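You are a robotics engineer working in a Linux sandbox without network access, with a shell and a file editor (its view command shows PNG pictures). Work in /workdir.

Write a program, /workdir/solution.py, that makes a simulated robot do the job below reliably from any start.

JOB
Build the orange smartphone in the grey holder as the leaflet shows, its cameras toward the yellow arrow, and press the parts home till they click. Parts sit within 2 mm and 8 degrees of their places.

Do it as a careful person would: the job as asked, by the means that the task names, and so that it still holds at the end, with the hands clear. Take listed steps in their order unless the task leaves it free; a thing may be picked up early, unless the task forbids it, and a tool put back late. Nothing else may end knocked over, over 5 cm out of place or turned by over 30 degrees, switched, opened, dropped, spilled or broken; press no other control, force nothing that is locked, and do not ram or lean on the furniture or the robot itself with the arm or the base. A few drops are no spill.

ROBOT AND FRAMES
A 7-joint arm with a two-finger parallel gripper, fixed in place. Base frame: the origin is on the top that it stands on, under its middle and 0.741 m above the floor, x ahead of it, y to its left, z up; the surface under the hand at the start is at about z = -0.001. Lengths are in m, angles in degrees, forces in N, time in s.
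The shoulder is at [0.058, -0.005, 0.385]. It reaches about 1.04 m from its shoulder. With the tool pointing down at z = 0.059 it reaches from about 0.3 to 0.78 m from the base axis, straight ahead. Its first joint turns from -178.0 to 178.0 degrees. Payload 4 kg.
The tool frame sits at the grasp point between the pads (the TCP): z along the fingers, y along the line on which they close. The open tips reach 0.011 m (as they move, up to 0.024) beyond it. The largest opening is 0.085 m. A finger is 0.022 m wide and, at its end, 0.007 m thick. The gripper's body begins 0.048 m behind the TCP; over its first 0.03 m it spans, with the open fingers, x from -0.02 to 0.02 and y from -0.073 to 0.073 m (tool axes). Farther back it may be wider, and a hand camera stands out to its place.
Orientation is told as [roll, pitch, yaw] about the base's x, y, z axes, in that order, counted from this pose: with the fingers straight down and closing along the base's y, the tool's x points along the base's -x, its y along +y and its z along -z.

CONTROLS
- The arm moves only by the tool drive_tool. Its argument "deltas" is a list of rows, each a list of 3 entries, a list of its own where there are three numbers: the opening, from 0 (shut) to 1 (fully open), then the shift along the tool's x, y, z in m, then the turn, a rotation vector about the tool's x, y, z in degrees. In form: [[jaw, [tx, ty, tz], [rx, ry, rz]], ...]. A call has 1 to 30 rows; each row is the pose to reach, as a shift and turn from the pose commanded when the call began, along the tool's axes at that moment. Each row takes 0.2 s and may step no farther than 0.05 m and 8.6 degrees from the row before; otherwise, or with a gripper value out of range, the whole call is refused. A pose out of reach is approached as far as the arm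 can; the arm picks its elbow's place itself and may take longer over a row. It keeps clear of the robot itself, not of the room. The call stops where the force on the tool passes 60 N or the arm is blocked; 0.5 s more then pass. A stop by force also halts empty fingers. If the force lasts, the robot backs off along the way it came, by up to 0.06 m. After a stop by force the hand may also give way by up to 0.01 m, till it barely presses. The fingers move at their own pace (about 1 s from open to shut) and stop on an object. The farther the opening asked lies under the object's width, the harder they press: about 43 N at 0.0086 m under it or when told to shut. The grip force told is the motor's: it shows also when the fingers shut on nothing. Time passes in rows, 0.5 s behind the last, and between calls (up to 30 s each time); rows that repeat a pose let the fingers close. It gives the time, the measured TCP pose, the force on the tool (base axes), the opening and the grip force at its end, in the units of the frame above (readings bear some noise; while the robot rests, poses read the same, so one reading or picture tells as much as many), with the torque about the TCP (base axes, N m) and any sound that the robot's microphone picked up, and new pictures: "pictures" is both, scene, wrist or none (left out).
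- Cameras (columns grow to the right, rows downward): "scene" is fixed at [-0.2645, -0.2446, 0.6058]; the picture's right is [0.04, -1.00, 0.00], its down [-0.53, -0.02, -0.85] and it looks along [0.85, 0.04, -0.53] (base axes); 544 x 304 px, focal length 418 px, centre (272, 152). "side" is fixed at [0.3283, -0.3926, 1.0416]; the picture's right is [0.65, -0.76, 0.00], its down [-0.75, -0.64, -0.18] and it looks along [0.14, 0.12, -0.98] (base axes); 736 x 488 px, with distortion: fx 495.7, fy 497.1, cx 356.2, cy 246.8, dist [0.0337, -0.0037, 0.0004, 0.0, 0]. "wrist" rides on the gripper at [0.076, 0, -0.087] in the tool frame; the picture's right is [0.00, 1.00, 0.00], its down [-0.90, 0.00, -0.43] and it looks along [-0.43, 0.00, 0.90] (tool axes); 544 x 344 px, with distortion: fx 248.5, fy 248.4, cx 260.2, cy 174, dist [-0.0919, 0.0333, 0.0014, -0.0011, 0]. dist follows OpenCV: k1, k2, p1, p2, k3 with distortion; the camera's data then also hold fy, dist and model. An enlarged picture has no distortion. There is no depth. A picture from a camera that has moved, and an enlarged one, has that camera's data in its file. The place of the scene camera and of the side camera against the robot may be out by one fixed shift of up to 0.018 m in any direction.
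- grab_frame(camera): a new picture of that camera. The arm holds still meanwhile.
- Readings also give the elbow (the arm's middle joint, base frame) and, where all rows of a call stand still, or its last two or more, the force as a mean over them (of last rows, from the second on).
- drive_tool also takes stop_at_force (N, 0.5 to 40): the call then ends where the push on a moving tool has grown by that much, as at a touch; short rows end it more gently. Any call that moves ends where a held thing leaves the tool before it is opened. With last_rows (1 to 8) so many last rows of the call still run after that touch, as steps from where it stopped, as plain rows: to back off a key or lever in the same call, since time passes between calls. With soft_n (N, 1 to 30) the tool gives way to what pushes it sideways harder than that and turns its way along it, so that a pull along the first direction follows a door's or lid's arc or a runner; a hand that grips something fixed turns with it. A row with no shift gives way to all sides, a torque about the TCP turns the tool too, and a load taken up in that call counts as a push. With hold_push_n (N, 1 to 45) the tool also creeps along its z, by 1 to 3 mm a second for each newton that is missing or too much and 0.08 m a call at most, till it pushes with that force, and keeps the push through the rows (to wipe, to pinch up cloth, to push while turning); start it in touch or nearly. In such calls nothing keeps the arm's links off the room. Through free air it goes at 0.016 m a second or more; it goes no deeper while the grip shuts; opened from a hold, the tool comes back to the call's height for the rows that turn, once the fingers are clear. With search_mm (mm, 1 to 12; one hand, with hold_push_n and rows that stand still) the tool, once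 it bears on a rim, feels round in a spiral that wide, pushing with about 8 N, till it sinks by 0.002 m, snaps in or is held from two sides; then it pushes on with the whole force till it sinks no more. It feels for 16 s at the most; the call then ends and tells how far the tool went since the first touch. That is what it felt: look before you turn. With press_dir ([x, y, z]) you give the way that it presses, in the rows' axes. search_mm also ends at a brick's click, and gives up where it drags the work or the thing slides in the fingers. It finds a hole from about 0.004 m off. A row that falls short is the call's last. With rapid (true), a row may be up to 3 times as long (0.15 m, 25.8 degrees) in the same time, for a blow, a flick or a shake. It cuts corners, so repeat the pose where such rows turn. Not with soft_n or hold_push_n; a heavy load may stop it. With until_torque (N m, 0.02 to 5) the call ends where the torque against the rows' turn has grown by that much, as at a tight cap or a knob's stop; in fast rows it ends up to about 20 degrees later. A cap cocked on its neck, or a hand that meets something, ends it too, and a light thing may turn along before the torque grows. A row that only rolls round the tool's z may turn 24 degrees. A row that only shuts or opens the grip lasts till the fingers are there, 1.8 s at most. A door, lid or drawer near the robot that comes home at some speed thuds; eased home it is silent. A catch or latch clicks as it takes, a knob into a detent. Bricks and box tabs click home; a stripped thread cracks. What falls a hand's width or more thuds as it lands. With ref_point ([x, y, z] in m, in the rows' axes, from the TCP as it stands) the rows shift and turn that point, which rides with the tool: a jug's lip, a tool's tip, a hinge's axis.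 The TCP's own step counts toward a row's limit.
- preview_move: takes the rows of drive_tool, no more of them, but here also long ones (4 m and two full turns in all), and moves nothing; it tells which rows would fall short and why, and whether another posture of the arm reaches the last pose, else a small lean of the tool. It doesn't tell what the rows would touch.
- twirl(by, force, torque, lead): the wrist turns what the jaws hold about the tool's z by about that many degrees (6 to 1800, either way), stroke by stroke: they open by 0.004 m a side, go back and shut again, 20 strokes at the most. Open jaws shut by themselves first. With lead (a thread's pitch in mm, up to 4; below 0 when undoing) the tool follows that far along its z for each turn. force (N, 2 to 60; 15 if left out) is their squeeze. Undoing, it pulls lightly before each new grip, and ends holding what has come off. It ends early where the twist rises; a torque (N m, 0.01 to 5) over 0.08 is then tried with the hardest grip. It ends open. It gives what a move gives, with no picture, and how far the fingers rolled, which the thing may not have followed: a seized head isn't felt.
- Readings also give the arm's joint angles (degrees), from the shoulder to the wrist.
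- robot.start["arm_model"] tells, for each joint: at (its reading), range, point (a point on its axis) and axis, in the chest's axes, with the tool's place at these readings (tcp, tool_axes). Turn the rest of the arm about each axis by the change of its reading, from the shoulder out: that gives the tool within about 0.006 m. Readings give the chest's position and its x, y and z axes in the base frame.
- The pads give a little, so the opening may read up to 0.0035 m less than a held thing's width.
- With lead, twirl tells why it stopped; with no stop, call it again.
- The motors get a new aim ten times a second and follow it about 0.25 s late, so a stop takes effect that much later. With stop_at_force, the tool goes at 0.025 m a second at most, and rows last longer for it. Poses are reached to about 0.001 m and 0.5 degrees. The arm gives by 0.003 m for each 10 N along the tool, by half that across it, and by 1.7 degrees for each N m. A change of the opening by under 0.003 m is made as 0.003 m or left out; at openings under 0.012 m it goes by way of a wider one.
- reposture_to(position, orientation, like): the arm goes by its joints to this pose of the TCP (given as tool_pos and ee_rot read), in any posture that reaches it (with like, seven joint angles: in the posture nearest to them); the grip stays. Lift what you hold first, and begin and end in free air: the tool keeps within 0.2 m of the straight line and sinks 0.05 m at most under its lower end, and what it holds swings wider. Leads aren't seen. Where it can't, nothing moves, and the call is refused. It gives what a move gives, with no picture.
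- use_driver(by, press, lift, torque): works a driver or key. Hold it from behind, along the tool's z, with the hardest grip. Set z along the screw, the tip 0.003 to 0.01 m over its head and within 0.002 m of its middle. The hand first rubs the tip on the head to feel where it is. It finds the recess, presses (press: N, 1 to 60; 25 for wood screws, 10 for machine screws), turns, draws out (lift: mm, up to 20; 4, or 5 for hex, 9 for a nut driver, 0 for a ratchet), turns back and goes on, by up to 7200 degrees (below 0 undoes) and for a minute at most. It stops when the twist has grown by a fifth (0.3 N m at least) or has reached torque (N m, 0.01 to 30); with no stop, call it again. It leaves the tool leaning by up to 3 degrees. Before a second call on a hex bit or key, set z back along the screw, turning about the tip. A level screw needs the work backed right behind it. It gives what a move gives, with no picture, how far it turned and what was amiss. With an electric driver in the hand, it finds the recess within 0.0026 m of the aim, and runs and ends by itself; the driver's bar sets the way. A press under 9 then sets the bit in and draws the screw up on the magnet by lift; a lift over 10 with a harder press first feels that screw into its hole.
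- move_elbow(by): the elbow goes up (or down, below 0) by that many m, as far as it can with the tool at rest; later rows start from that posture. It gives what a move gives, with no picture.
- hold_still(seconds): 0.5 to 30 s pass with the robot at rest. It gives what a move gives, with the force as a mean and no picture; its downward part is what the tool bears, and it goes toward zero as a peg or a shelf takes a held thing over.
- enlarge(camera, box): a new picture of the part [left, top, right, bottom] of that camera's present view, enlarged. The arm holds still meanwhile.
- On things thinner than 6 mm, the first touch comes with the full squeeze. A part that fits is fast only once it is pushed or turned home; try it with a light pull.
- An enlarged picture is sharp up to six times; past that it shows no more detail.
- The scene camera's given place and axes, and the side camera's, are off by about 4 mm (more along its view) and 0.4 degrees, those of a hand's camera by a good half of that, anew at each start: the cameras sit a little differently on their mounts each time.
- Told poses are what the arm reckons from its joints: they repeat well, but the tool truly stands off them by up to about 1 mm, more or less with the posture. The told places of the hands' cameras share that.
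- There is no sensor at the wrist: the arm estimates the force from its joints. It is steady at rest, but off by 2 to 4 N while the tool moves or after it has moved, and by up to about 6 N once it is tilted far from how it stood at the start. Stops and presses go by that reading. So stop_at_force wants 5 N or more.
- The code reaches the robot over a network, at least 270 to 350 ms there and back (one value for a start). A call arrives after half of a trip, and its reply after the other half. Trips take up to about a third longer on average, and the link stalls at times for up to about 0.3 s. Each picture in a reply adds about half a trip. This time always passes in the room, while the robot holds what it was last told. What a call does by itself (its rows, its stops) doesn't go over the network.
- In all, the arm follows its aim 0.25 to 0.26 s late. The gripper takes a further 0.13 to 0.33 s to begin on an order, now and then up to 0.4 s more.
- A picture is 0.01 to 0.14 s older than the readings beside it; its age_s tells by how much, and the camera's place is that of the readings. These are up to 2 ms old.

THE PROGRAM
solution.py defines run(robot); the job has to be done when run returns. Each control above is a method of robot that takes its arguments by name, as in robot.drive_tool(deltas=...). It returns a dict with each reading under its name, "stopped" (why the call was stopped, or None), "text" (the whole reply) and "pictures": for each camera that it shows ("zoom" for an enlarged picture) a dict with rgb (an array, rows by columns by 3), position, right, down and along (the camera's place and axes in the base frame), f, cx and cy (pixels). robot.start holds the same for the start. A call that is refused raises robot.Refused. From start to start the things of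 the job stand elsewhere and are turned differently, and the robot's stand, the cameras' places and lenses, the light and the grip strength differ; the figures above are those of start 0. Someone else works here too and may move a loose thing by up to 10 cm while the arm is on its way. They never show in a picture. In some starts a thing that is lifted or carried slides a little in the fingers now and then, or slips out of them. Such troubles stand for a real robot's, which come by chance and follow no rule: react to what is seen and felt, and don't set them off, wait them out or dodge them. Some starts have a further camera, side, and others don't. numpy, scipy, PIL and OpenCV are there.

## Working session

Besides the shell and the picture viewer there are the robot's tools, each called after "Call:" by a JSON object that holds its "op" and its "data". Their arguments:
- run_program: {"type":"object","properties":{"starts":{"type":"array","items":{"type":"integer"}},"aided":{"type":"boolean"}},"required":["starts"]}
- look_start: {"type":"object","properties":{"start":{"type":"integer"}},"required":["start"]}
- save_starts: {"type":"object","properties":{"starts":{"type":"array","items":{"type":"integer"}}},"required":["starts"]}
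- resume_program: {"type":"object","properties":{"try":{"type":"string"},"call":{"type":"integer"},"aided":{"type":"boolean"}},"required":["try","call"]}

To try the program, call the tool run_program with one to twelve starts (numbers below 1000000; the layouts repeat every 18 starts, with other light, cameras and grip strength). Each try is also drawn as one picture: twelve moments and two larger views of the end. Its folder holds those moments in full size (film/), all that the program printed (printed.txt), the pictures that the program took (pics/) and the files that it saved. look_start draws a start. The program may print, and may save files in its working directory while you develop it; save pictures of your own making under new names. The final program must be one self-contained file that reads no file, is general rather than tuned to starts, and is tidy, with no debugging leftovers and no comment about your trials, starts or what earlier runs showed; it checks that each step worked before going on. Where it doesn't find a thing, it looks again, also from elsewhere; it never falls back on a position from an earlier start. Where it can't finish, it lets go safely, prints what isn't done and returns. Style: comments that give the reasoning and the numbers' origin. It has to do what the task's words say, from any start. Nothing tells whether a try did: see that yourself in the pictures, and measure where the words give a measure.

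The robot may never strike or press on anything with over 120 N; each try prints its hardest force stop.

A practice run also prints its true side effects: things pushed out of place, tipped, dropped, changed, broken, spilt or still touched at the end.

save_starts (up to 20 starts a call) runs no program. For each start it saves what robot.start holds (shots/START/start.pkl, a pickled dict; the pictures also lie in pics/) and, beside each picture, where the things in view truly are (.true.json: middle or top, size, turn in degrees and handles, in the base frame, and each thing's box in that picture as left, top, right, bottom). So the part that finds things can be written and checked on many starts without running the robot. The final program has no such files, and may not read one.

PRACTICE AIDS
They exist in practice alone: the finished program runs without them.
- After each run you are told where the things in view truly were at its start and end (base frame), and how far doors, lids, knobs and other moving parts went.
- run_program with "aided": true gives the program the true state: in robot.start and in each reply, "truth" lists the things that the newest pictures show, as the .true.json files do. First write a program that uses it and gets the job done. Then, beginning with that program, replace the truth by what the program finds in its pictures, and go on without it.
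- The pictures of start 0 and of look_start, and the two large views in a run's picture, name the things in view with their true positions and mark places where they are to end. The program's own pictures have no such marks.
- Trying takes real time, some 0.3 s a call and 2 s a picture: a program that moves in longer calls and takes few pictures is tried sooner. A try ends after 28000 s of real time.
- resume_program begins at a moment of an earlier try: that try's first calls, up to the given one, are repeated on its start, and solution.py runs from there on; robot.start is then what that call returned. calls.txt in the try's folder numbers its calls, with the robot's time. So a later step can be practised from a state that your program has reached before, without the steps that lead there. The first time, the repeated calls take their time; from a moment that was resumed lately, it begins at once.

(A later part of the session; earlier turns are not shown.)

```bash
cd /workdir && cat src/3_vision.py src/4_arm.py
```

```text
# -------------------------------------------------------------------- vision


def told_pose(picture):
    T = pose(np.array(picture["position"]) * 1000)
    T[:3, :3] = Rotation.from_matrix(np.transpose([picture[k] for k in ("right", "down", "along")])).as_matrix()
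    return T


def white_balance(rgb):
    """Gains for red, green and blue that give the table, which is most of what is green, its own colour."""
    tint = hue(cv2.blur(rgb.astype(np.float32), (5, 5)))[0]
    green = (tint[..., 1] > tint[..., 0] + 0.08) & (tint[..., 1] > tint[..., 2] + 0.05)
    gains = TABLE / np.median(np.vstack([rgb[green], TABLE]), axis=0)
    return gains / gains.mean()


class View:
    """An undistorted picture, its camera's pose, and boxes (pose, low, high) that hide things in it."""
    shade = 0.7  # how much darker than its model a thing may look, on a log scale

    def __init__(self, picture, T=None, boxes=(), gains=1.0):
        rgb, self.f = np.ascontiguousarray(picture["rgb"]), picture["f"]
        self.centre = np.array([picture["cx"], picture["cy"]]) - 0.5
        if picture.get("dist") is not None:
            K = np.array([[self.f, 0, self.centre[0]], [0, self.f, self.centre[1]], [0, 0, 1]])
            lens = K.copy()
            lens[1, 1] = picture.get("fy", self.f)
            rgb = cv2.undistort(rgb, lens, np.array(picture["dist"], float), None, K)
        self.rgb = cv2.GaussianBlur((rgb * gains).astype(np.float32), (0, 0), 0.7)
        self.shape = np.array(rgb.shape[1::-1])
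        self.T = told_pose(picture) if T is None else T
        self.boxes = list(boxes)

    def behind(self, boxes):
        """The same view with more things in the way."""
        view = copy.copy(self)
        view.boxes = self.boxes + boxes
        return view

    def pixels(self, points):
        q = (points - self.T[:3, 3]) @ self.T[:3, :3]
        return self.centre + self.f * q[..., :2] / np.maximum(q[..., 2:], 1)

    def sample(self, pixels):
        return cv2.remap(self.rgb, np.clip(pixels, -9, 9999).astype(np.float32), None, cv2.INTER_CUBIC,
                         borderMode=cv2.BORDER_REPLICATE)

    def slide(self, T, z):
        """Moves a pose along the line of sight to the height z."""
        ray = T[:3, 3] - self.T[:3, 3]
        return pose(ray * (z - T[2, 3]) / ray[2]) @ T

    def grain(self, point):
        """The size of a pixel at a point."""
        return max((point - self.T[:3, 3]) @ self.T[:3, 2], 1) / self.f

    def shows(self, points):
        pixels = self.pixels(points)
        seen = ((pixels > 3) & (pixels < self.shape - 4)).all(-1)
        for T, low, high in self.boxes:
            eye = carry(inv(T), self.T[:3, 3])
            ray = carry(inv(T), points) - eye + 1e-9
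            a, b = (low - eye) / ray, (high - eye) / ray
            enter, leave = np.minimum(a, b).max(-1), np.maximum(a, b).min(-1)
            seen &= (enter > leave) | (enter > 1) | (leave < 0)
        return seen


def edges_of(model, T, eye):
    """The model's edge points and normals, in its own axes, as they show from `eye`."""
    e = model.edges
    toward = ((carry(inv(T), eye)[:2] - e[:, :2]) * e[:, 2:4]).sum(1) > 0
    return np.c_[e[:, :2], np.where(toward, e[:, 4], e[:, 5])], np.c_[e[:, 2:4], np.zeros(len(e))]


class Match:
    """The picture's edges within `reach` pixels of where a model at T would have them."""

    def __init__(self, view, model, T, reach):
        points, normals = edges_of(model, T, view.T[:3, 3])
        seen = view.shows(carry(T, points)) & (model.widths > 3 * view.grain(T[:3, 3]))
        self.count, self.points, self.across = seen.sum(), points[seen], np.zeros((0, 2))
        self.found = self.weight = self.skew = np.zeros(0)
        known, side = model.steps[seen].any(1), np.argmax(np.c_[normals, -normals][seen], 1)
        side[(side == 3) & (model.size[1] < 6)] = 0  # the ends of a thin thing are too short to be judged one by one
        # Many things have a like outline, so the pattern inside has to agree as well; if there is none, every side.
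        self.kinds = (known, ~known) if model.steps.any() else [side == k for k in set(side)]
        if not self.count:
            return
        normals, steps = normals[seen], model.steps[seen]
        at = view.pixels(carry(T, self.points))
        along = view.pixels(carry(T, self.points + 0.1 * np.cross(normals, (0, 0, 1)))) - at
        along /= norm(along, axis=1)[:, None]
        across = along[:, ::-1] * (1, -1)
        outward = view.pixels(carry(T, self.points + 0.1 * normals)) - at
        self.across = across * np.sign((outward * across).sum(1))[:, None]
        s = np.arange(-reach - 1.5, reach + 1.6, 0.5)
        line = at[:, None] + s[:, None] * self.across[:, None]
        left, middle, right = (view.sample(line + k * along[:, None]) for k in (-1.2, 0, 1.2))
        profile = (left + middle + right) / 3
        slope, s = profile[:, 4:] - profile[:, :-4], s[3:-3]
        power = np.where(known[:, None], (slope * steps[:, None]).sum(2), norm(slope, axis=2))
        before, here, after = power[:, :-2], power[:, 1:-1], power[:, 2:]
        peaks = np.where((here >= before) & (here >= after) & (here > 6), here, 0)  # grain stays under 6
        best = np.arange(self.count), np.argmax(np.sqrt(peaks) * np.exp(-0.5 * (s / reach) ** 2), 1)
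        a, b, c = before[best], here[best], after[best]
        offset = s[best[1]] + np.clip(0.25 * (a - c) / np.minimum(a - 2 * b + c, -1e-6), -0.25, 0.25)
        self.found = (at * self.across).sum(1) + offset
        # In a mesh or in print there is some edge everywhere, but it seldom runs the right way.
        self.skew = norm((right - left)[:, 3:-3][best], axis=1) / np.maximum(norm(slope[:, 1:-1][best], axis=1), 6)
        self.skew *= np.minimum(model.widths[seen] / view.grain(T[:3, 3]) / 10, 1)  # small shapes look rounded
        # Rims are bevelled and catch the light, so printed edges count for more.
        self.weight = (peaks[best] > 0) * np.where(known, 1.0, 0.25)

    def misses(self, view, T):
        return (view.pixels(carry(T, self.points)) * self.across).sum(1) - self.found


def reaches(views, T, off):
    """How many pixels to look for edges, round by round, if a pose is right to about `off` mm."""
    return np.geomspace(np.clip(off / min(view.grain(T[:3, 3]) for view in views), 3, 24), 2, 4)


def adjust(sights, spread, rounds):
    """Robust least squares on edges.

    sights(x) lists (view, model, pose) for the unknowns x, which lie within about `spread`
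    of zero. Returns x and, for each sight, the share of its visible edges that agree.
    """
    x, stiffness = np.zeros(len(spread)), 1 / np.square(spread)
    for reach in rounds:
        matches = [Match(*sight, reach) for sight in sights(x)]

        def misses(values):
            return np.concatenate([m.misses(view, T) for m, (view, _, T) in zip(matches, sights(values))])

        r, weight = misses(x), np.concatenate([m.weight for m in matches])
        J = np.stack([(misses(x + e) - r) * 1e3 for e in 1e-3 * np.eye(len(x))], 1)
        d = np.zeros(len(x))
        for k in range(6):
            w = weight / (1 + ((r + J @ d) / max(0.7, reach / (1 + k))) ** 2) ** 2 / 0.4 ** 2
            d = -np.linalg.solve((J.T * w) @ J + np.diag(stiffness), (J.T * w) @ r + stiffness * x)
        x += d
    shares = []
    for m, (view, _, T) in zip(matches, sights(x)):
        slack = 1 + np.where(m.weight < 1, 0.2, 0.03) / view.grain(T[:3, 3])
        agree = (m.weight > 0) & (m.skew < 0.6) & (abs(m.misses(view, T)) < slack)
        worst = sorted(agree[kind].mean() for kind in m.kinds if kind.sum() >= 4)[:2]
        shares.append(np.sqrt(worst[0] * worst[-1]) if worst else 0.0)
    return x, shares


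def fit(model, views, T, spread, off=0.8):
    """Refines a pose that is right to about `off` mm; returns it and the least share of agreeing edges."""
    def sights(x):
        moved = T @ pose(x[:3], x[3:6])
        # Each further picture's told place is good to 0.15 mm against the first one's.
        shifts = np.vstack([np.zeros(3), x[6:].reshape(-1, 3)])
        return [(view, model, pose(shift) @ moved) for view, shift in zip(views, shifts)]

    x, shares = adjust(sights, [*spread] + [0.15] * (3 * len(views) - 3), reaches(views, T, off))
    return T @ pose(x[:3], x[3:6]), min(shares)


def hue(rgb):
    """Colour without brightness, and brightness, both on a log scale."""
    logs = np.log(np.maximum(rgb, 0) + 15)
    return logs - logs.mean(-1, keepdims=True), logs.mean(-1)


def likeness(view, model, T):
    """How well the colours inside the outline agree with the model's, from 0 to 1."""
    points, index = model.patches
    points = carry(T, points)
    seen = view.shows(points)
    if seen.mean() < 0.25:
        return 0.0
    index = index[seen]
    tint, light = hue(view.sample(view.pixels(points[seen])[None])[0])
    tint0, light0 = hue(model.blurred(round(1.2 * view.grain(T[:3, 3]), 1))[seen])
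    # Glare washes a strong colour out, though not to grey unless the picture is all but white there.
    palest = np.where(light > np.log(215), 0.25, 0.55)
    tint0 *= np.minimum(np.maximum(norm(tint, axis=1), palest) / np.maximum(norm(tint0, axis=1), palest), 1)[:, None]
    weight = 1 / np.sqrt(np.bincount(index)[index])
    gain = np.clip(np.average(light - light0, weights=weight), -view.shade, 0.6)  # from shade to glare
    uneven = (light - light0 - gain) / (0.55 if len(model.faces) > 1 else 0.3)  # unlike faces shine differently
    miss = (norm(tint - tint0, axis=1) / (0.25 + 0.3 * norm(tint0, axis=1))) ** 4 + uneven ** 4
    return np.average(1 / (1 + miss), weights=weight)


@dataclass
class Sighting:
    score: float
    T: np.ndarray
    shape: Model

    def seen_in(self, view):
        """The score, less the share of the thing that is out of sight."""
        return self.score * view.shows(carry(self.T, self.shape.patches[0])).mean()


def lattice(T, n, cell, z=0.0):
    """A square grid of points that reaches n cells from a pose's origin."""
    ticks = np.arange(-n, n + 1) * cell
    return carry(T, np.dstack([*np.meshgrid(ticks, ticks), np.full((len(ticks),) * 2, z)]))


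def laid_flat(view, points, cell):
    """The picture laid onto a grid of points, on a log scale."""
    over = int(np.clip(round(cell / view.grain(points.mean((0, 1)))), 1, 3))
    flat = view.sample(cv2.resize(view.pixels(points), None, fx=over, fy=over))
    flat = cv2.resize(flat, points.shape[1::-1], interpolation=cv2.INTER_AREA)
    return cv2.GaussianBlur(np.log(np.maximum(flat, 0) + 25), (0, 0), 0.6)


def edge_directions(view, points, cell):
    """The doubled direction of the picture's edges at a grid of points."""
    flat = laid_flat(view, points, cell)
    gx, gy = (cv2.Sobel(flat, -1, *order, scale=1 / 8) for order in ((1, 0), (0, 1)))
    xx, yy, xy = (gx * gx).sum(2), (gy * gy).sum(2), (gx * gy).sum(2)
    return (np.dstack([xx - yy, 2 * xy]) * (view.shows(points) / (xx + yy + 0.06 ** 2))[..., None]).astype(np.float32)


def spot(view, model, guess, radius, swing=180.0, spread=(2, 2, 0.5, 0.1, 0.1, 5)):
    """Sightings of a model within `radius` and `swing` of a guess, in the guess's plane, best first.

    Edge directions propose places whatever lies behind; fitted edges and colours then score them.
    A wide search is made on a coarse grid first.
    """
    eye, top, coarse = view.T[:3, 3], np.median(model.edges[:, 5]), radius > 30
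    size = np.sqrt(model.size.prod())
    cell = max(size / 30 + 0.4 if coarse else size / 45, 0.25, 0.8 * view.grain(guess[:3, 3]))
    half = int(norm(model.size) / 2 / cell) + 3
    n = int(radius / cell) + half
    ticks = np.arange(-n, n + 1) * cell
    field = edge_directions(view, lattice(guess, n, cell, top), cell)
    swing = min(swing, 180 / model.folds) if model.folds else 0
    yaws = np.linspace(-swing, swing, 2 * int(np.radians(swing) * half / 1.7 + 1) + 1) if swing > 3 else [0]
    scores = []
    for yaw in yaws:
        turn = level(yaw=yaw)
        edge, normal = (carry(turn, v[model.widths > 2 * cell]) for v in edges_of(model, guess @ turn, eye))
        ray = carry(inv(guess), eye) - edge
        edge = edge + ray * (top - edge[:, 2:]) / ray[:, 2:]
        column, row = np.clip(np.round(edge[:, :2] / cell).astype(int) + half, 0, 2 * half).T
        pattern = np.zeros((2 * half + 1, 2 * half + 1, 2), np.float32)
        np.add.at(pattern, (row, column), np.c_[normal[:, 0] ** 2 - normal[:, 1] ** 2, 2 * normal[:, 0] * normal[:, 1]])
        scores.append(cv2.matchTemplate(field, pattern / len(edge), cv2.TM_CCORR))
    scores = np.array(scores)
    best, ranked = scores.max(0), []
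    peaks = np.argwhere((best > 0.15) & (best == cv2.dilate(best, np.ones((5, 5)))))
    for r, c in sorted(peaks, key=lambda peak: -best[tuple(peak)])[:25]:
        # Edges hardly tell a thing from itself turned end for end; its colours do.
        for reverse in (0, 180) if swing == 180 else (0,):
            T = guess @ level(ticks[c + half], ticks[r + half], 0, yaws[scores[:, r, c].argmax()] + reverse)
            ranked.append(Sighting(best[r, c] * likeness(view, model, T), T, model))
    sightings = []
    for candidate in sorted(ranked, key=lambda s: -s.score)[:3]:
        if candidate.score > 0.08 and coarse:
            sightings += spot(view, model, candidate.T, min(3 * cell, 30), 8, spread)[:1]
        elif candidate.score > 0.08 and not any(s.score > 0.9 for s in sightings):
            T, share = fit(model, [view], candidate.T, spread, 2 * cell)
            sightings.append(Sighting(share * likeness(view, model, T), T, model))
    return sorted(sightings, key=lambda s: -s.score)


def blobs(view, part, middle, half):
    """Poses of patches that stand out from what is round them and could be the part, seen from any side."""
    cell = max(part.size.min() / 15, 1)
    points = lattice(middle, int(half / cell), cell)
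    flat = np.clip((laid_flat(view, points, cell) - 3.1) * 100, 0, 255).astype(np.uint8)
    odd = (norm(flat - cv2.medianBlur(flat, 45).astype(float), axis=2) > 45) & view.shows(points)
    odd = cv2.morphologyEx(odd.astype(np.uint8), cv2.MORPH_OPEN, np.ones((3, 3)))  # drops thin shadows
    _, _, sizes, centres = cv2.connectedComponentsWithStats(odd)
    return [pose(points[round(row), round(column)] - middle[:3, 3]) @ middle
            for (column, row), area in zip(centres[1:], sizes[1:, cv2.CC_STAT_AREA] * cell ** 2)
            if 0.7 * part.size.min() * part.height < area < 3 * part.size.prod()]


def shows_face(view, part, T):
    """The cover and the sensor look alike from both sides, but for a hole and a fine ring."""
    if part is COVER:
        hole = T @ level(*POCKETS[REAR_CAMERA])
        return view.shows(carry(hole, COVER_PATCH.corners())).all() and likeness(view, COVER_PATCH, hole) < 0.5
    return part is not SENSOR or fit(SENSOR_FACE, [view], T, (1, 1, 2, 0.1, 0.1, 0.1))[1] > 0.4


def on_side(view, part, shape, T):
    """The pose of a part that stands on a side: it faces the camera if its pattern shows, and else away."""
    if carry(inv(T), view.T[:3, 3])[1] < 0:
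        T = T @ level(yaw=180)
    upright = pose((0, -part.height / 2, shape.height / 2), (-90, 0, 0)) @ level(yaw=90 * (shape.height != part.size[1]))
    facing = any(s.score > 0.4 for half in (0, 180) for s in spot(view, part, T @ upright @ level(yaw=half), 3, 0))
    return T @ level(yaw=180 * (not facing)) @ upright

# ------------------------------------------------------------------- the arm

OPEN, PAD = 85.0, 11.0  # the widest opening, and half a finger's width
SWEEP = 360.0  # the TCP's height for a change of posture, in which the hand may swing 200 mm wide and 50 mm down


def fingertip(opening):
    """How far the tips reach beyond the TCP; they swing on links 57.5 mm long, and give when pressed together."""
    return np.sqrt(57.5 ** 2 - (opening / 2 - 5.5) ** 2) - 33.4 - 0.3 * (opening < 1)


def line(A, B, step=40.0, turn=8.0):
    """Poses from A (left out) to B, one for each row."""
    shift, turning = B[:3, 3] - A[:3, 3], turn_of(inv(A) @ B)
    n = int(max(norm(shift) / step, norm(turning) / turn)) + 1
    return [pose(shift * k / n) @ A @ pose(turn=turning * k / n) for k in range(1, n + 1)]


def raised(T, by):
    return level(z=by) @ T


def swung(T, pivot, turn):
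    return pose(pivot, turn) @ pose(-pivot) @ T


class Arm:
    """Moves the tool and takes pictures with the wrist camera."""

    def __init__(self, robot):
        self.robot, self.jaw, self.clicks = robot, OPEN, 0
        start = robot.start
        self.read(start)
        self.lens = start["pictures"]["wrist"]
        self.mount, self.gains = inv(self.T) @ told_pose(self.lens), white_balance(self.lens["rgb"])
        joints = (np.array(start["arm_model"]["point"]) @ start["chest axes"] + start["chest position"]) * 1000
        self.shoulder = np.append(joints[0, :2], joints[1, 2])
        self.links = norm(np.diff([joints[1], joints[3], joints[5], self.T[:3, 3]], axis=0), axis=1)
        upper, fore, _ = self.links
        # The wrist's distance from the shoulder with the elbow almost folded, and almost straight.
        bends = np.radians([start["arm_model"]["range"][3][1] - 1, 16])
        self.spans = np.sqrt(upper ** 2 + fore ** 2 + 2 * upper * fore * np.cos(bends))

    def read(self, reply):
        self.T = pose(np.array(reply["tool_pos"]) * 1000)
        self.T[:3, :3] = Rotation.from_euler("xyz", reply["ee_rot"], degrees=True).as_matrix() @ DOWN[:3, :3]
        self.opening, self.squeeze, self.stopped = reply["opening"] * 1000, reply["gripper_force"], reply["stopped"]
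        self.joints, self.force = np.array(reply["joint angles"]), np.array(reply["contact_force"])
        heard = str(reply.get("heard"))
        self.clicks += heard.count("snap") + heard.count("click") - heard.count("pop")  # a catch pops as it lets go

    def command(self, control, may_stop=False, **arguments):
        try:
            self.read(getattr(self.robot, control)(**arguments))
        except self.robot.Refused as refusal:
            raise Trouble(f"the robot refused: {refusal}") from refusal
        if self.stopped and not may_stop:
            raise Trouble(f"the arm {self.stopped}")

    def holds(self):
        return self.opening > 0.6 and self.squeeze > 8

    def bears(self):
        return self.force[2] > 9  # the estimate may be off by 6 N

    def wrist(self, T):
        return carry(T, (0, 0, -self.links[2])) - self.shoulder

    def heading(self, T):
        """The yaw at which the last joint is in the middle of its range (the camera faces outward)."""
        x, y, _ = self.wrist(T)
        return np.degrees(np.arctan2(y, x)) + 180

    def twist(self, T):
        return wrap(yaw_of(T) - self.heading(T))

    def leeway(self, T):
        """How far a pose is within reach. At any height, the wrist also has to stay clear of the arm's column."""
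        wrist = self.wrist(T)
        return min(norm(wrist[:2]) - self.spans[0], self.spans[1] - norm(wrist))

    def bend(self, T):
        """How far the wrist is bent in a pose, with the elbow up."""
        (upper, fore, _), wrist = self.links, self.wrist(T)
        span = norm(wrist)
        slope = np.arcsin(wrist[2] / span) - np.arccos(min((span ** 2 + fore ** 2 - upper ** 2) / (2 * span * fore), 1))
        return np.degrees(np.arccos(np.append(wrist[:2] / norm(wrist[:2]) * np.cos(slope), np.sin(slope)) @ T[:3, 2]))

    def within_reach(self, T):
        wrist = self.wrist(T)
        radius = np.clip(norm(wrist[:2]), self.spans[0], np.sqrt(self.spans[1] ** 2 - wrist[2] ** 2))
        return level(*wrist[:2] * (radius / norm(wrist[:2]) - 1)) @ T

    def upright(self, x, y, z, twist=0.0):
        return level(x, y, z, self.heading(level(x, y) @ DOWN) + twist) @ DOWN

    def drive(self, poses, rest=3, **options):
        """Rows count from the measured pose, so that a call that fell short does not mislead the next.

        The arm lags behind its aim, so the last pose is held for `rest` more rows before it is read.
        """
        steps = [inv(self.T) @ T for T in poses + poses[-1:] * rest]
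        rows = [[self.jaw / OPEN, (S[:3, 3] / 1000).tolist(), turn_of(S).tolist()] for S in steps]
        self.command("drive_tool", bool(options), deltas=rows, **options)

    def is_at(self, T, slack):
        miss = inv(self.T) @ T
        return norm(miss[:3, 3]) < slack and norm(turn_of(miss)) < slack / 2

    def follow(self, poses):
        """Drives along a path through free air; returns whether the arm kept to it."""
        for k in range(0, len(poses), 25):
            path = [self.T] + line(self.T, poses[k], 48, 8.5) + poses[k + 1:k + 25]
            self.drive(path[1:])
            if norm(self.force) > 13:  # twice what the estimate may be off by
                back = path[np.argmin([norm((T - self.T)[:3, 3]) for T in path[1:]])::-1][:4]
                self.drive(line(self.T, back[0]) + back[1:])
                raise Trouble("the hand met something")
            if not self.is_at(path[-1], 12):
                return False
        return True

    def move(self, T, step=40.0):
        for _ in range(3):
            self.follow(line(self.T, T, step))
            if self.is_at(T, 2.5):
                return
        raise Trouble("the arm does not get to its aim")

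    def rise(self, by):
        self.drive(line(self.T, raised(self.T, by), 10))

    def grip(self, opening):
        self.jaw = float(np.clip(opening, 0, OPEN))
        self.drive([self.T], rest=0)

    def travel(self, goal, height):
        """Goes up, across at `height` and down to the goal, turning the way that the last joint allows."""
        A, B = (self.within_reach(raised(T, max(height - T[2, 3], 0))) for T in (self.T, goal))
        wound = self.joints[4] + self.joints[6]
        twist = wound + wrap(self.twist(A) - wound)
        swing = self.heading(B) - self.heading(A)
        turning = swing + self.twist(B) - twist
        arc = swing * (abs(swing) > 70)  # so long a straight way would lead too close to the arm's column
        shift = (swung(B, self.shoulder, (0, 0, -arc)) - A)[:3, 3]
        leans = [turn_of(level(yaw=-yaw_of(T)) @ T @ DOWN) for T in (A, B)]
        change = leans[1] - leans[0]
        way = np.linspace(0, 1, int(max(apart(A, B) / 30, (abs(turning) + min(norm(change), 15)) / 8)) + 2)
        shares = [(t, t) for t in way]
        if norm(change) > 15:  # a leaning hand sweeps wide, so the way is made at the least lean
            least = np.clip(-leans[0] @ change / (change @ change), 0, 1)
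            lean = np.linspace(0, 1, int(norm(change) / 6) + 2)
            shares = [(0, s) for s in lean[lean < least]] + [(t, least) for t in way] + [(1, s) for s in lean[lean > least]]
        across = [self.within_reach(swung(level(*A[:3, 3] + shift * t, yaw_of(A) + (turning - arc) * t), self.shoulder,
                                          (0, 0, arc * t)) @ pose(turn=leans[0] + change * s) @ DOWN) for t, s in shares]
        path = [T for ends in zip([self.T, A] + across, [A] + across) for T in line(*ends, turn=8.4)]
        # The elbow and the wrist drift round over many moves; they are put back while the hand is empty.
        if not self.follow(path) or not self.holds() and (abs(self.joints[2]) > 40 or abs(self.joints[4]) > 100):
            self.reposture(self.within_reach(raised(B, SWEEP - B[2, 3])))
        if not self.is_at(goal, 2.5):
            self.move(goal)

    def reposture(self, T):
        """Takes up the usual posture at T. A wrist that has turned over is put back by way of a nearly straight one."""
        if self.T[2, 3] < T[2, 3] - 5:
            self.follow(line(self.T, self.within_reach(raised(self.T, T[2, 3] - self.T[2, 3]))))
        pivot, axis = self.shoulder + self.wrist(T), level(yaw=self.heading(T))[:3, 1]
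        for way in [T], [swung(T, pivot, axis * lean) for lean in np.linspace(self.bend(T) - 8, 0, 14)]:
            angles = Rotation.from_matrix((way[0] @ DOWN)[:3, :3]).as_euler("xyz", degrees=True)
            with contextlib.suppress(self.robot.Refused):  # the posture that the arm has may still do
                self.read(self.robot.reposture_to(position=(way[0][:3, 3] / 1000).tolist(), orientation=angles.tolist(),
                                                  like=[self.heading(T) - 180, 45, 0, 95, 0, 40, self.twist(T)]))
                self.follow(way[1:])
                return

    def jog(self, goal, points, slack, lift=0.0):
        """One try at bringing points that ride with the tool within `slack` (x, y, z) of their goal.

        The arm ignores steps under a millimetre, and after a larger one it lands some 0.25 mm long
        or short. So it rises by `lift`, steps to and fro along each axis that is still off,
        and comes back. Returns whether it had to.
        """
        here = carry(self.T, points)
        misses = carry(goal, points) - here
        move, middle = misses.mean(0), here.mean(0)
        off = abs(move) > slack
        askew = (abs(misses - move) > np.maximum(slack, 0.2)).any()
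        if not (askew or off.any()):
            return False
        move *= off * np.where(abs(move) > 0.9, 1, 0.7)  # small misses are partly chance
        there = pose(middle + move, askew * 0.8 * turn_of(goal @ inv(self.T))) @ pose(-middle) @ self.T
        if askew or off[:2].any():
            over = raised(there, lift)
            aside = pose(1.6 * off) @ over @ level(yaw=1.2 * askew)
            path = [over] * bool(lift) + line(raised(self.T, lift), aside) + [aside, over, over]
        else:
            path = [raised(there, 1.6)] * 2
        self.drive(path + [there])
        return True

    def settle(self, goal, points, slack, lift=0.0):
        """Jogs until the goal is met, the hand bears on something, or what it holds gives way."""
        opening = self.opening
        for k in range(12):
            if self.bears() or self.opening < opening - 2 or not self.jog(goal, points, np.multiply(slack, 1 + k / 10), lift):
                return

    def touch(self, depth, force=6.0):
        """Sinks slowly until something bears; returns whether it did."""
        self.drive(line(self.T, raised(self.T, -depth), max(1.0, depth / 29)), rest=0, stop_at_force=force)
        return bool(self.stopped)

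    def fingers(self):
        """Boxes round the pads, their backs and their links."""
        half, tip, boxes = self.opening / 2, fingertip(self.opening), []
        for T in (self.T, self.T @ level(yaw=180)):
            boxes += [(T, np.array([-12, half - 0.2, tip - 40]), np.array([12, half + 8, tip + 0.5])),
                      (T, np.array([-9, half + 6, tip - 40]), np.array([9, half + 17, tip - 4])),
                      (T, np.array([-20, max(half - 6, min(half, 9)), -80]), np.array([20, half + 50, tip - 38]))]
        return boxes

    def look(self, points=None):
        """A picture of the given points, as large as it gets, or of the whole view."""
        camera, size = self.T @ self.mount, np.array(self.lens["rgb"].shape[1::-1])
        low, high = np.zeros(2), size
        if points is not None:
            q = carry(inv(camera), points)
            pixels = (self.lens["cx"], self.lens["cy"]) + self.lens["f"] * q[:, :2] / np.maximum(q[:, 2:], 1)
            low, high = np.clip([pixels.min(0), pixels.max(0)], 0, size)
        extent = size * max(((high - low) / size).max(), 1 / 6)
        corner = np.clip((low + high - extent) / 2, 0, size - extent)
        reply = self.robot.enlarge(camera="wrist", box=[int(v) for v in (*corner, *(corner + extent))])
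        return View(reply["pictures"]["zoom"], camera, self.fingers(), self.gains)
```

```bash
cd /workdir && cat src/5_bench.py
```

```text
# ----------------------------------------------------------------- the bench

MAT, STAND = 3.8, 7.0  # a mat's thickness, and the height of the stands that carry the parts on it
SURVEY = 310.0  # the TCP's height for looking round, above the leaflets
CARRY = 72.0  # the TCP's height above the table on the way, clear of the finished phone
LIKELY, SURE = 0.45, 0.7  # the least score of a thing that is partly hidden, and the most that another thing gets
CERTAIN = 0.85  # a score that leaves no doubt
TILE = 130.0  # so much of the table shows the smallest part well enough in one picture
CELL, REACH = 1.5, 800  # the size of a cell in the map of the table, and how many there are to each side
FLAT = (2, 2, 0.01, 0.1, 0.1, 5)  # how far off the pose of a level thing at a known height may be
HELD = (2, 2, 0.01, 0.5, 0.5, 2)  # the same for a part between the pads
AFAR = (4, 4, 1.5, 0.1, 0.1, 5)  # the same for a level thing seen from high up, whose size tells little of its height
LEVEL = (4, 4, 4, 0.1, 0.1, 5)  # the same for a level thing seen from close by
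FREE = (6, 6, 6, 8, 8, 5)  # the same for a thing that lies anyhow
# Points on the outside of the hand and its camera, and of the wrist behind them, in the tool's axes.
HULL = np.array([(93, 0, -93), (80, 25, -85), (80, -25, -85), (-51, 0, -78), (45, 0, -150), (-45, 0, -150)]
                + [(0, side * y, z) for side in (1, -1) for y, z in ((45, -20), (70, -55), (45, -150))])
WRIST = np.array([(0, y, z) for y in (-55, 55) for z in (-230, -310, -390)])
# What a wide view shows at a pixel: bare table; one of the kit's mats; either; either, or anything that they surround.
BARE, MATS, FLOORING, LOW = range(4)


def floor_masks(view):
    """The table has little red in its colour, and the mats have still less."""
    tint, table = hue(cv2.blur(view.rgb, (3, 3)))[0], hue(TABLE)[0]
    table = np.median(np.vstack([tint[norm(tint - table, axis=2) < 0.11], table]), axis=0)
    bare = (norm(tint - table, axis=2) < 0.11).astype(np.uint8)
    plain = cv2.morphologyEx(bare | (tint[..., 0] < table[0]), cv2.MORPH_OPEN, np.ones((5, 5)))
    # A loose part may have a mat's colour, but it covers less than 900 pixels.
    _, patches, stats, _ = cv2.connectedComponentsWithStats(cv2.morphologyEx(plain & ~bare, cv2.MORPH_OPEN, np.ones((5, 5))))
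    mats = ((patches > 0) & (stats[patches, cv2.CC_STAT_AREA] > 900)).astype(np.uint8)
    mats, flooring = (cv2.morphologyEx(mask, cv2.MORPH_CLOSE, np.ones((19, 19))) for mask in (mats, plain))
    return cv2.medianBlur(bare, 3), binary_fill_holes(mats & ~bare), flooring, binary_fill_holes(plain)


class Bench:
    """Finds things, and keeps track of where they are and where there is room."""

    def __init__(self, robot, arm):
        self.robot, self.arm = robot, arm
        self.at = {}  # the latest pose of each thing whose place is known
        self.last = {}  # where each lost part was last
        self.fallen = set()  # the parts that may not be face up
        self.shapes = {}  # the shape that each part shows
        self.stands = {}  # boxes round the stands that parts were taken from
        self.mirages = []  # (part, pose) where a closer look did not find it
        self.overviews = []  # (wide view, its masks)
        self.table = 0.0
        self.mats = np.zeros((2 * REACH + 1,) * 2)  # a map of the table; positive where the latest views show a mat

    def shape(self, part):
        return self.shapes.get(part, part)

    def note(self, part, shape, T):
        """The kit is laid out the way round that it goes in, so of like turns the one nearest to the holder's is taken."""
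        if shape.folds:
            askew = yaw_of(T) - yaw_of(self.at[HOLDER])
            turn = wrap(askew, 360 / shape.folds) - askew
        elif tilt_of(T) > 10:  # a round part that leans is to be taken across its level diameter
            turn = np.degrees(np.arctan2(T[2, 1], T[2, 0]))
        else:  # and a level one square to the stands near it, or the fingers might take its own stand along
            nearest = min((box[0] for box in self.fixtures()), key=lambda P: apart(P, T))
            turn = (yaw_of(nearest) - yaw_of(T)) * (shape is part)
        self.at[part], self.shapes[part] = T @ level(yaw=turn), shape

    def note_stand(self, part, T, top):
        half = np.append(part.size * (0.3, 0.4) + 0.4, 0)  # a stand is 0.6 by 0.8 of its part
        self.stands.setdefault(part, (raised(T, top - T[2, 3]), -half, half))

    def lose(self, part, T):
        self.at.pop(part, None)
        self.last[part] = T

    def find_holder(self):
        """The fixed cameras suggest where the holder is and the hand's camera confirms it."""
        def suggestions():
            for camera in sorted(set(self.robot.start["pictures"]) - {"wrist"}):
                view = View(self.robot.grab_frame(camera=camera)["pictures"][camera])
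                yield from (s.T for s in spot(view, HOLDER, level(450, 0, self.table), 850)[:2] if s.score > 0.3)
            for bearing, distance in itertools.product((0, -40, 40, -80, 80), (400, 650)):
                yield level(yaw=bearing) @ level(distance, 0, self.table)

        for guess in suggestions():
            view = self.oversee(guess[:3, 3])
            for sighting in spot(view, HOLDER, guess, 250, spread=(5, 5, 10, 0.1, 0.1, 5)):
                # Nothing but the arrow tells its two ends apart.
                ways = [flattened(sighting.T) @ level(yaw=yaw) for yaw in (0, 180)]
                arrows = [likeness(view, ARROW, T @ level(y=HOLDER.faces[-1].y)) for T in ways]
                if sighting.score > 0.5 and max(arrows) > min(arrows) + 0.15:
                    self.at[HOLDER], self.table = ways[np.argmax(arrows)], sighting.T[2, 3]
                    return
        raise Trouble("the holder is not in sight")

    def oversee(self, point):
        """Takes a wide view from high above a point, or from as near to that as the arm gets."""
        arm = self.arm
        out = np.maximum(point[:2] - arm.shoulder[:2], (1, -np.inf))  # the hand does not go behind the shoulder
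        place = arm.shoulder[:2] + out * np.clip(norm(out), 300, 670) / norm(out)
        arm.jaw = 0
        arm.travel(arm.upright(*place, SURVEY, np.copysign(90, arm.joints[6])), SURVEY)
        view = arm.look()
        self.chart(view)
        return view

    def chart(self, view):
        masks = floor_masks(view)
        self.overviews.append((view, masks))
        (column, row), n = (view.T[:2, 3] / CELL).astype(int), 220
        points = lattice(level(column * CELL, row * CELL), n, CELL, self.table + MAT / 2)
        votes = cv2.remap(2.0 * masks[MATS] - 1, view.pixels(points).astype(np.float32), None, cv2.INTER_LINEAR)
        window = self.mats[REACH + row - n:REACH + row + n + 1, REACH + column - n:REACH + column + n + 1]
        window += 0.6 * view.shows(points) * (votes - window)

    def tiles(self, near, half):
        """Enlarged pictures of the table round the holder, outward from `near`, each with the pose of its middle."""
        tiles = carry(self.at[HOLDER], [(x * TILE, y * TILE, 0) for x in range(-3, 4) for y in (-2, -1, 0, 1)])
        tiles = [near] + [t for t in tiles if norm(t[:2] - near[:2]) > 30 and norm(t[:2]) > TILE and t[0] > -TILE / 2]
        while tiles:
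            # The hand stays where it is for as long as that gives a good view of some tile.
            offsets = abs(carry(inv(self.arm.T), tiles))
            handy = (offsets[:, 0] < 55) & (offsets[:, 1] < 210) & (self.arm.T[2, 3] > SURVEY - 10)
            k = np.argmin(norm(tiles - near, axis=1) - 1000 * handy)
            tile = tiles.pop(k)
            if not handy[k]:
                try:
                    self.oversee(tile)
                except Trouble as trouble:
                    print(f"{trouble}; looking elsewhere")
                    continue
            middle = level(*tile[:2], self.table + 6, yaw_of(self.arm.T))
            yield self.arm.look(carry(middle, [(x, y, 0) for x in (-half, half) for y in (-half, half)])), middle

    def survey(self, parts):
        """Looks over the table until each of the parts has been seen clearly."""
        best = dict.fromkeys(sorted(parts, key=lambda part: -part.size.prod()), LIKELY)
        half = TILE / 2 + 20 + 0.7 * min(part.size.max() for part in parts)
        for view, middle in self.tiles(self.at[HOLDER][:3, 3], half):
            for sighting in (s for part in best if best[part] < SURE for s in spot(view, part, middle, half + 15, spread=AFAR)):
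                part, z = sighting.shape, np.clip(sighting.T[2, 3], self.table, self.table + MAT + STAND)
                T = view.slide(flattened(sighting.T), z)
                # Screws, pockets and chips look like small parts, and these like each other.
                unsure = [p for p in parts if best[p] < SURE or p.size.max() < 30]
                if not self.may_lie_at(T, LOW) or part.size.max() < 30 and not self.vacant(T[:3, 3], 0, *unsure):
                    continue
                rivals = [p for p in parts if p is part or p in self.at and apart(self.at[p], T) < 6]
                score, bar = sighting.seen_in(view), max(best[p] for p in rivals)
                if score < max(bar - 0.1, 0.3) or bar > CERTAIN:
                    continue
                close = self.arm.look(carry(T, part.corners(16)))
                score = max([s.seen_in(close) for s in spot(close, part, T, 5, 8, AFAR)], default=0)
                if score > bar:
                    for rival in rivals:
                        best[rival] = LIKELY
                        self.at.pop(rival, None)
                    best[part] = score
                    self.note(part, part, T)
            if min(best.values()) >= SURE:
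                return

    def may_lie_at(self, T, layer):
        """Rules out the robot's bolts, the pictures on the leaflets, and with FLOORING other people's things."""
        return norm(T[:2, 3]) > 150 and self.seen_against(T[None, :3, 3], layer).max() > 0 or apart(T, self.at[HOLDER]) < 100

    def credit(self, part, shape, T):
        """How far a sighting is to be believed, going by where it is."""
        def alike(face):
            return norm(hue(face.colour)[0] - hue(shape.faces[0].colour)[0]) < 0.4

        # The top of another thing may look like the part; any patch of like colour may look like its plain back.
        patches = [(P @ level(face.x, face.y), face.w * face.h) for thing, P in self.at.items()
                   if thing is not part and apart(T, P) < 100 and T[2, 3] < P[2, 3] + thing.height + 3
                   for face in (thing.faces[:1] if shape is part and thing is not HOLDER else thing.faces) if alike(face)]
        if shape is not part:
            patches += [(P @ level(*np.add(low, high) / 2), np.subtract(high, low)[:2].prod()) for P, low, high in self.fixtures()]
        twin = any(apart(T, P) < 5 and 0.35 < area / shape.size.prod() < 2 for P, area in patches)
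        twin |= shape is not part and not self.vacant(T[:3, 3], 0, part, FRAME, *(
            thing for thing in self.at if thing.faces[0].colour != shape.faces[0].colour))
        misled = sum(p is part and apart(T, P) < 5 for p, P in self.mirages)
        return self.may_lie_at(T, LOW if shape is part else FLOORING) * 0.55 ** twin * 0.85 ** misled

    def search(self, part):
        """Finds a lost part, however it lies. What might be it is enlarged and read, outward from where it was."""
        near, half = self.last.get(part, self.at[HOLDER]), TILE / 2 + 12 + 0.7 * part.size.max()
        best, read = Sighting(0.3, None, None), []
        self.fallen.add(part)
        for k, (view, middle) in enumerate(self.tiles(near[:3, 3], half)):
            on_holder = apart(middle, self.at[HOLDER]) < half + 60
            hints = [s.T for z in (0, BED)[:1 + on_holder] for shape in [part] + part.overturned
                     for s in spot(view, shape, raised(middle, z), half + 15, spread=AFAR)
                     if s.score > (0.25 if shape is part else 0.45) and self.credit(part, shape, self.land(view, s.T)) > 0.6]
            hints += [T for T in blobs(view, part, middle, half) if apart(T, self.at[HOLDER]) > 30
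                      and self.credit(part, part.overturned[0], self.land(view, T)) > 0.6 and self.vacant(T[:3, 3], 2, HOLDER)]
            for T in [flattened(near)] * (k == 0) + [self.land(view, T) for T in hints]:
                if best.score < 0.65 and not any(apart(T, P) < 6 for P in read):
                    read.append(T)
                    close = self.arm.look(carry(T, part.corners(16)))
                    for sighting in self.readings(part, close, T, 6 + part.size.max() / 8):
                        P = self.land(close, flattened(sighting.T))
                        score = sighting.score * self.credit(part, sighting.shape, P) * (1 - apart(P, near) / 2000)
                        if apart(P, near) > 150 and self.seen_against(P[None, :3, 3], LOW)[-1, 0] < 0:
                            score *= 0.6  # it may be a drawing on a leaflet that stands in the line of sight
                        if score > best.score:
                            best = Sighting(score, P, sighting.shape)
            if best.score > (0.65 if k < 4 else 0.55):
                break
        if best.T is None:
            raise Trouble(f"the {part.name} is not in sight")
        self.note(part, part, best.T)  # how it lies is left to a closer look
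        if best.shape is part and best.score > SURE:
            self.fallen.discard(part)

    def land(self, view, T):
        """Moves a pose along the line of sight onto whatever is known to be there. Low edges are known to about 1 mm."""
        heights = np.arange(36.5, -1, -1)
        ray = np.array([view.slide(T, self.table + z) for z in heights])
        around = (heights < PLATE + 1)[:, None, None] * [(x, y, 0) for x in (-0.8, 0.8) for y in (-0.8, 0.8)]
        return ray[np.argmax(self.depths((ray[:, None, :3, 3] + around).reshape(-1, 3), None) > 0) // 4]

    def readings(self, part, view, T, radius):
        """How a part may lie within `radius` of T, going by one picture; the likeliest way comes first."""
        low = flattened(self.land(view, T))
        heights = {3 * round(z / 3) for z in (T[2, 3], low[2, 3], self.table + MAT + STAND)}
        flat = [view.slide(flattened(T), z) for z in heights]
        leaning = [raised(low, 4) @ level(yaw=yaw) @ pose(turn=(0, tilt, 0)) for yaw in range(0, 360, 45)
                   for tilt in (20, 40, 58) if np.sin(np.radians(tilt)) * part.size.min() < BED]
        found = []
        # The frame overhangs the holder's bed, and may hide some of a part that lies below it.
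        below = view.behind([FRAME.box(self.at[FRAME])] if FRAME in self.at else [])
        # A plain shape also fits the outline of the part face up, so it has to fit much better.
        ways = [([part], flat + [T] * int(tilt_of(T) > 3), FREE, 1), ([part], leaning, FREE, 0.9),
                (part.overturned[:1], flat, FREE, 0.8), (part.overturned[1:], flat, LEVEL, 0.78)]
        for shapes, guesses, spread, weight in ways if part in self.fallen else ways[:2]:
            if not any(s.score > SURE and s.shape is part for s in found):
                found += [Sighting(s.score * weight, s.T, shape) for shape in shapes for guess in guesses
                          for s in spot(view if guess[2, 3] > self.table + BED - 9 else below,
                                        shape, guess, radius, spread=spread)[:1]
                          if shape is not part or part not in self.fallen or shows_face(view, part, s.T)]
        return sorted((s for s in found if s.score > LIKELY), key=lambda s: -s.score)

    def examine(self, part):
        """Measures a loose part from close by, however it lies and whatever it lies on; returns the view."""
        arm, T = self.arm, self.at[part]

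        def look_from_above(aside):
            here = arm.T
            ahead = 45 - np.clip(carry(inv(here), T[:3, 3])[0], 0, 45)
            steps = itertools.product((ahead, 0), (aside, -aside))
            arm.move(min((arm.within_reach(pose(flattened(here)[:3, :2] @ step) @ here) for step in steps), key=self.doubts))
            second = arm.look(carry(T, part.corners(16)))
            arm.move(here)
            return second

        self.lose(part, T)
        view = arm.look(carry(T, part.corners(16)))
        found = self.readings(part, view, T, 16)
        if not found:  # a lamp may be mirrored in it
            view = look_from_above(50)
            found = self.readings(part, view, T, 16)
        if not found:
            self.mirages.append((part, T))
            raise Trouble(f"the {part.name} is not where it was")
        # A screw's head or an empty pocket beside it may look more like it than it does itself.
        places = [self.land(view, flattened(s.T)) for s in found]
        place = places[np.argmax([s.score * (0.01 + self.credit(part, s.shape, P)) for s, P in zip(found, places)])]
        found = [s for s, P in zip(found, places) if apart(P, place) < 3 + part.size.max() / 3]
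        T, shape = found[0].T, found[0].shape
        if found[0].score > CERTAIN:
            self.mirages = [(p, P) for p, P in self.mirages if p is not part]
        if shape is part and tilt_of(T) > 10 and part.size.max() < 30:
            # In one picture a small thing's tilt looks like its mirror image; a second picture tells them apart.
            views = [view, look_from_above(-35)]
            T = max((fit(part, views, s.T, FREE, 2) for s in found[:8] if s.shape is part), key=lambda f: f[1])[0]
        if shape is not part:  # a bare outline tells little of the distance
            T = flattened(fit(shape, [view], self.land(view, flattened(T)), FLAT, 2)[0])
        # The tilt of a small thing is uncertain: it counts only if it lifts a corner noticeably.
        elif np.ptp(carry(T, shape.corners())[::2, 2]) < 1.5 or tilt_of(T) < 1.5:
            T = flattened(fit(shape, [view], flattened(T), LEVEL)[0])
            T = view.slide(T, max(T[2, 3], self.table))
            self.fallen.discard(part)
        if shape in part.overturned[1:]:
            T, shape = on_side(view, part, shape, T), part
        self.note(part, shape, T)
        return view

    def fixtures(self):
        return [(self.at[HOLDER], low, high) for low, high in HOLDER_BOXES] + list(self.stands.values())

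    def covered(self, part):
        return self.overlap(carry(self.at[part], [(0, 0, part.height)]), part) > 0

    def hidden(self, part, T):
        """The share of a part's corners that other things hide from the camera of a hand at T."""
        top = carry(self.at[part], self.shape(part).corners(-1)[1::2])
        rays = top + np.linspace(0.02, 0.16, 8)[:, None, None] * ((T @ self.arm.mount)[:3, 3] - top)
        return (self.depths(rays.reshape(-1, 3), part).reshape(-1, 4).max(0) > 0).mean()

    def on_mat(self, points):
        column, row = np.clip(points[:, :2] / CELL + REACH + 0.5, 0, 2 * REACH).astype(int).T
        return self.mats[row, column] > 0

    def depths(self, points, but):
        """How far each point would have to rise to be clear of the table, the mats and all things but one."""
        depths = self.table + MAT * self.on_mat(points) - points[:, 2]
        boxes = self.fixtures() + [self.shape(thing).box(T, 0.3) for thing, T in self.at.items() if thing not in (HOLDER, but)]
        span = norm(np.ptp(points, axis=0)) + 110
        for T, low, high in boxes:
            if norm(T[:2, 3] - points[0, :2]) < span:
                q = carry(inv(T), points)
                over = ((q[:, :2] > low[:2]) & (q[:, :2] < high[:2])).all(1) & (tilt_of(T) < 50 or q[:, 2] > low[2])
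                sunk = T is self.at.get(FRAME) and np.max([face.depth(q[over]) for face in FRAME.faces[2:]], 0) > 1
                depths[over] = np.maximum(depths[over], high[2] - (RIM - FLOOR) * sunk - q[over, 2])
        return depths

    def overlap(self, points, but):
        return self.depths(points, but).max()

    def vacant(self, points, margin, *but):
        """Whether points, seen from above, are `margin` clear of all known things but some."""
        return np.all([(abs(carry(inv(flattened(T)), points)[..., :2]) > self.shape(thing).size / 2 + margin).any(-1)
                       for thing, T in self.at.items() if thing not in but], 0)

    def seen_against(self, points, layer):
        """For each wide view, 1 where it shows a point against that layer, -1 against anything else, 0 if not at all."""
        votes = []
        for view, masks in self.overviews:
            column, row = np.moveaxis(np.clip(view.pixels(points), 0, view.shape - 1).round().astype(int), -1, 0)
            votes.append(view.shows(points) * (2 * masks[layer][row, column].astype(int) - 1))
        return np.array(votes)

    def bare(self, points, but=None):
        return (self.seen_against(points, BARE).sum(0) > 0) & ~self.on_mat(points) & self.vacant(points, 3, but)

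    def doubts(self, T):
        """How many points of the hand would be where the camera has not seen through to the table."""
        return (self.seen_against(carry(T, HULL), LOW).max(0) < 1).sum()

    def roomy(self, T, but):
        """Whether a hand that leans far has only low things under it, and only flooring where it comes close."""
        points = carry(T, np.vstack([HULL, WRIST]))
        below, heights = points * (1, 1, 0) + (0, 0, self.table), points[:, 2] - self.table
        return (((self.seen_against(below, LOW).max(0) > 0) | (heights > 280))
                & ((self.seen_against(below, FLOORING).max(0) > 0) | (heights > 50))
                & (self.bare(below, but) | (heights > MAT + STAND + 10))).all()
```

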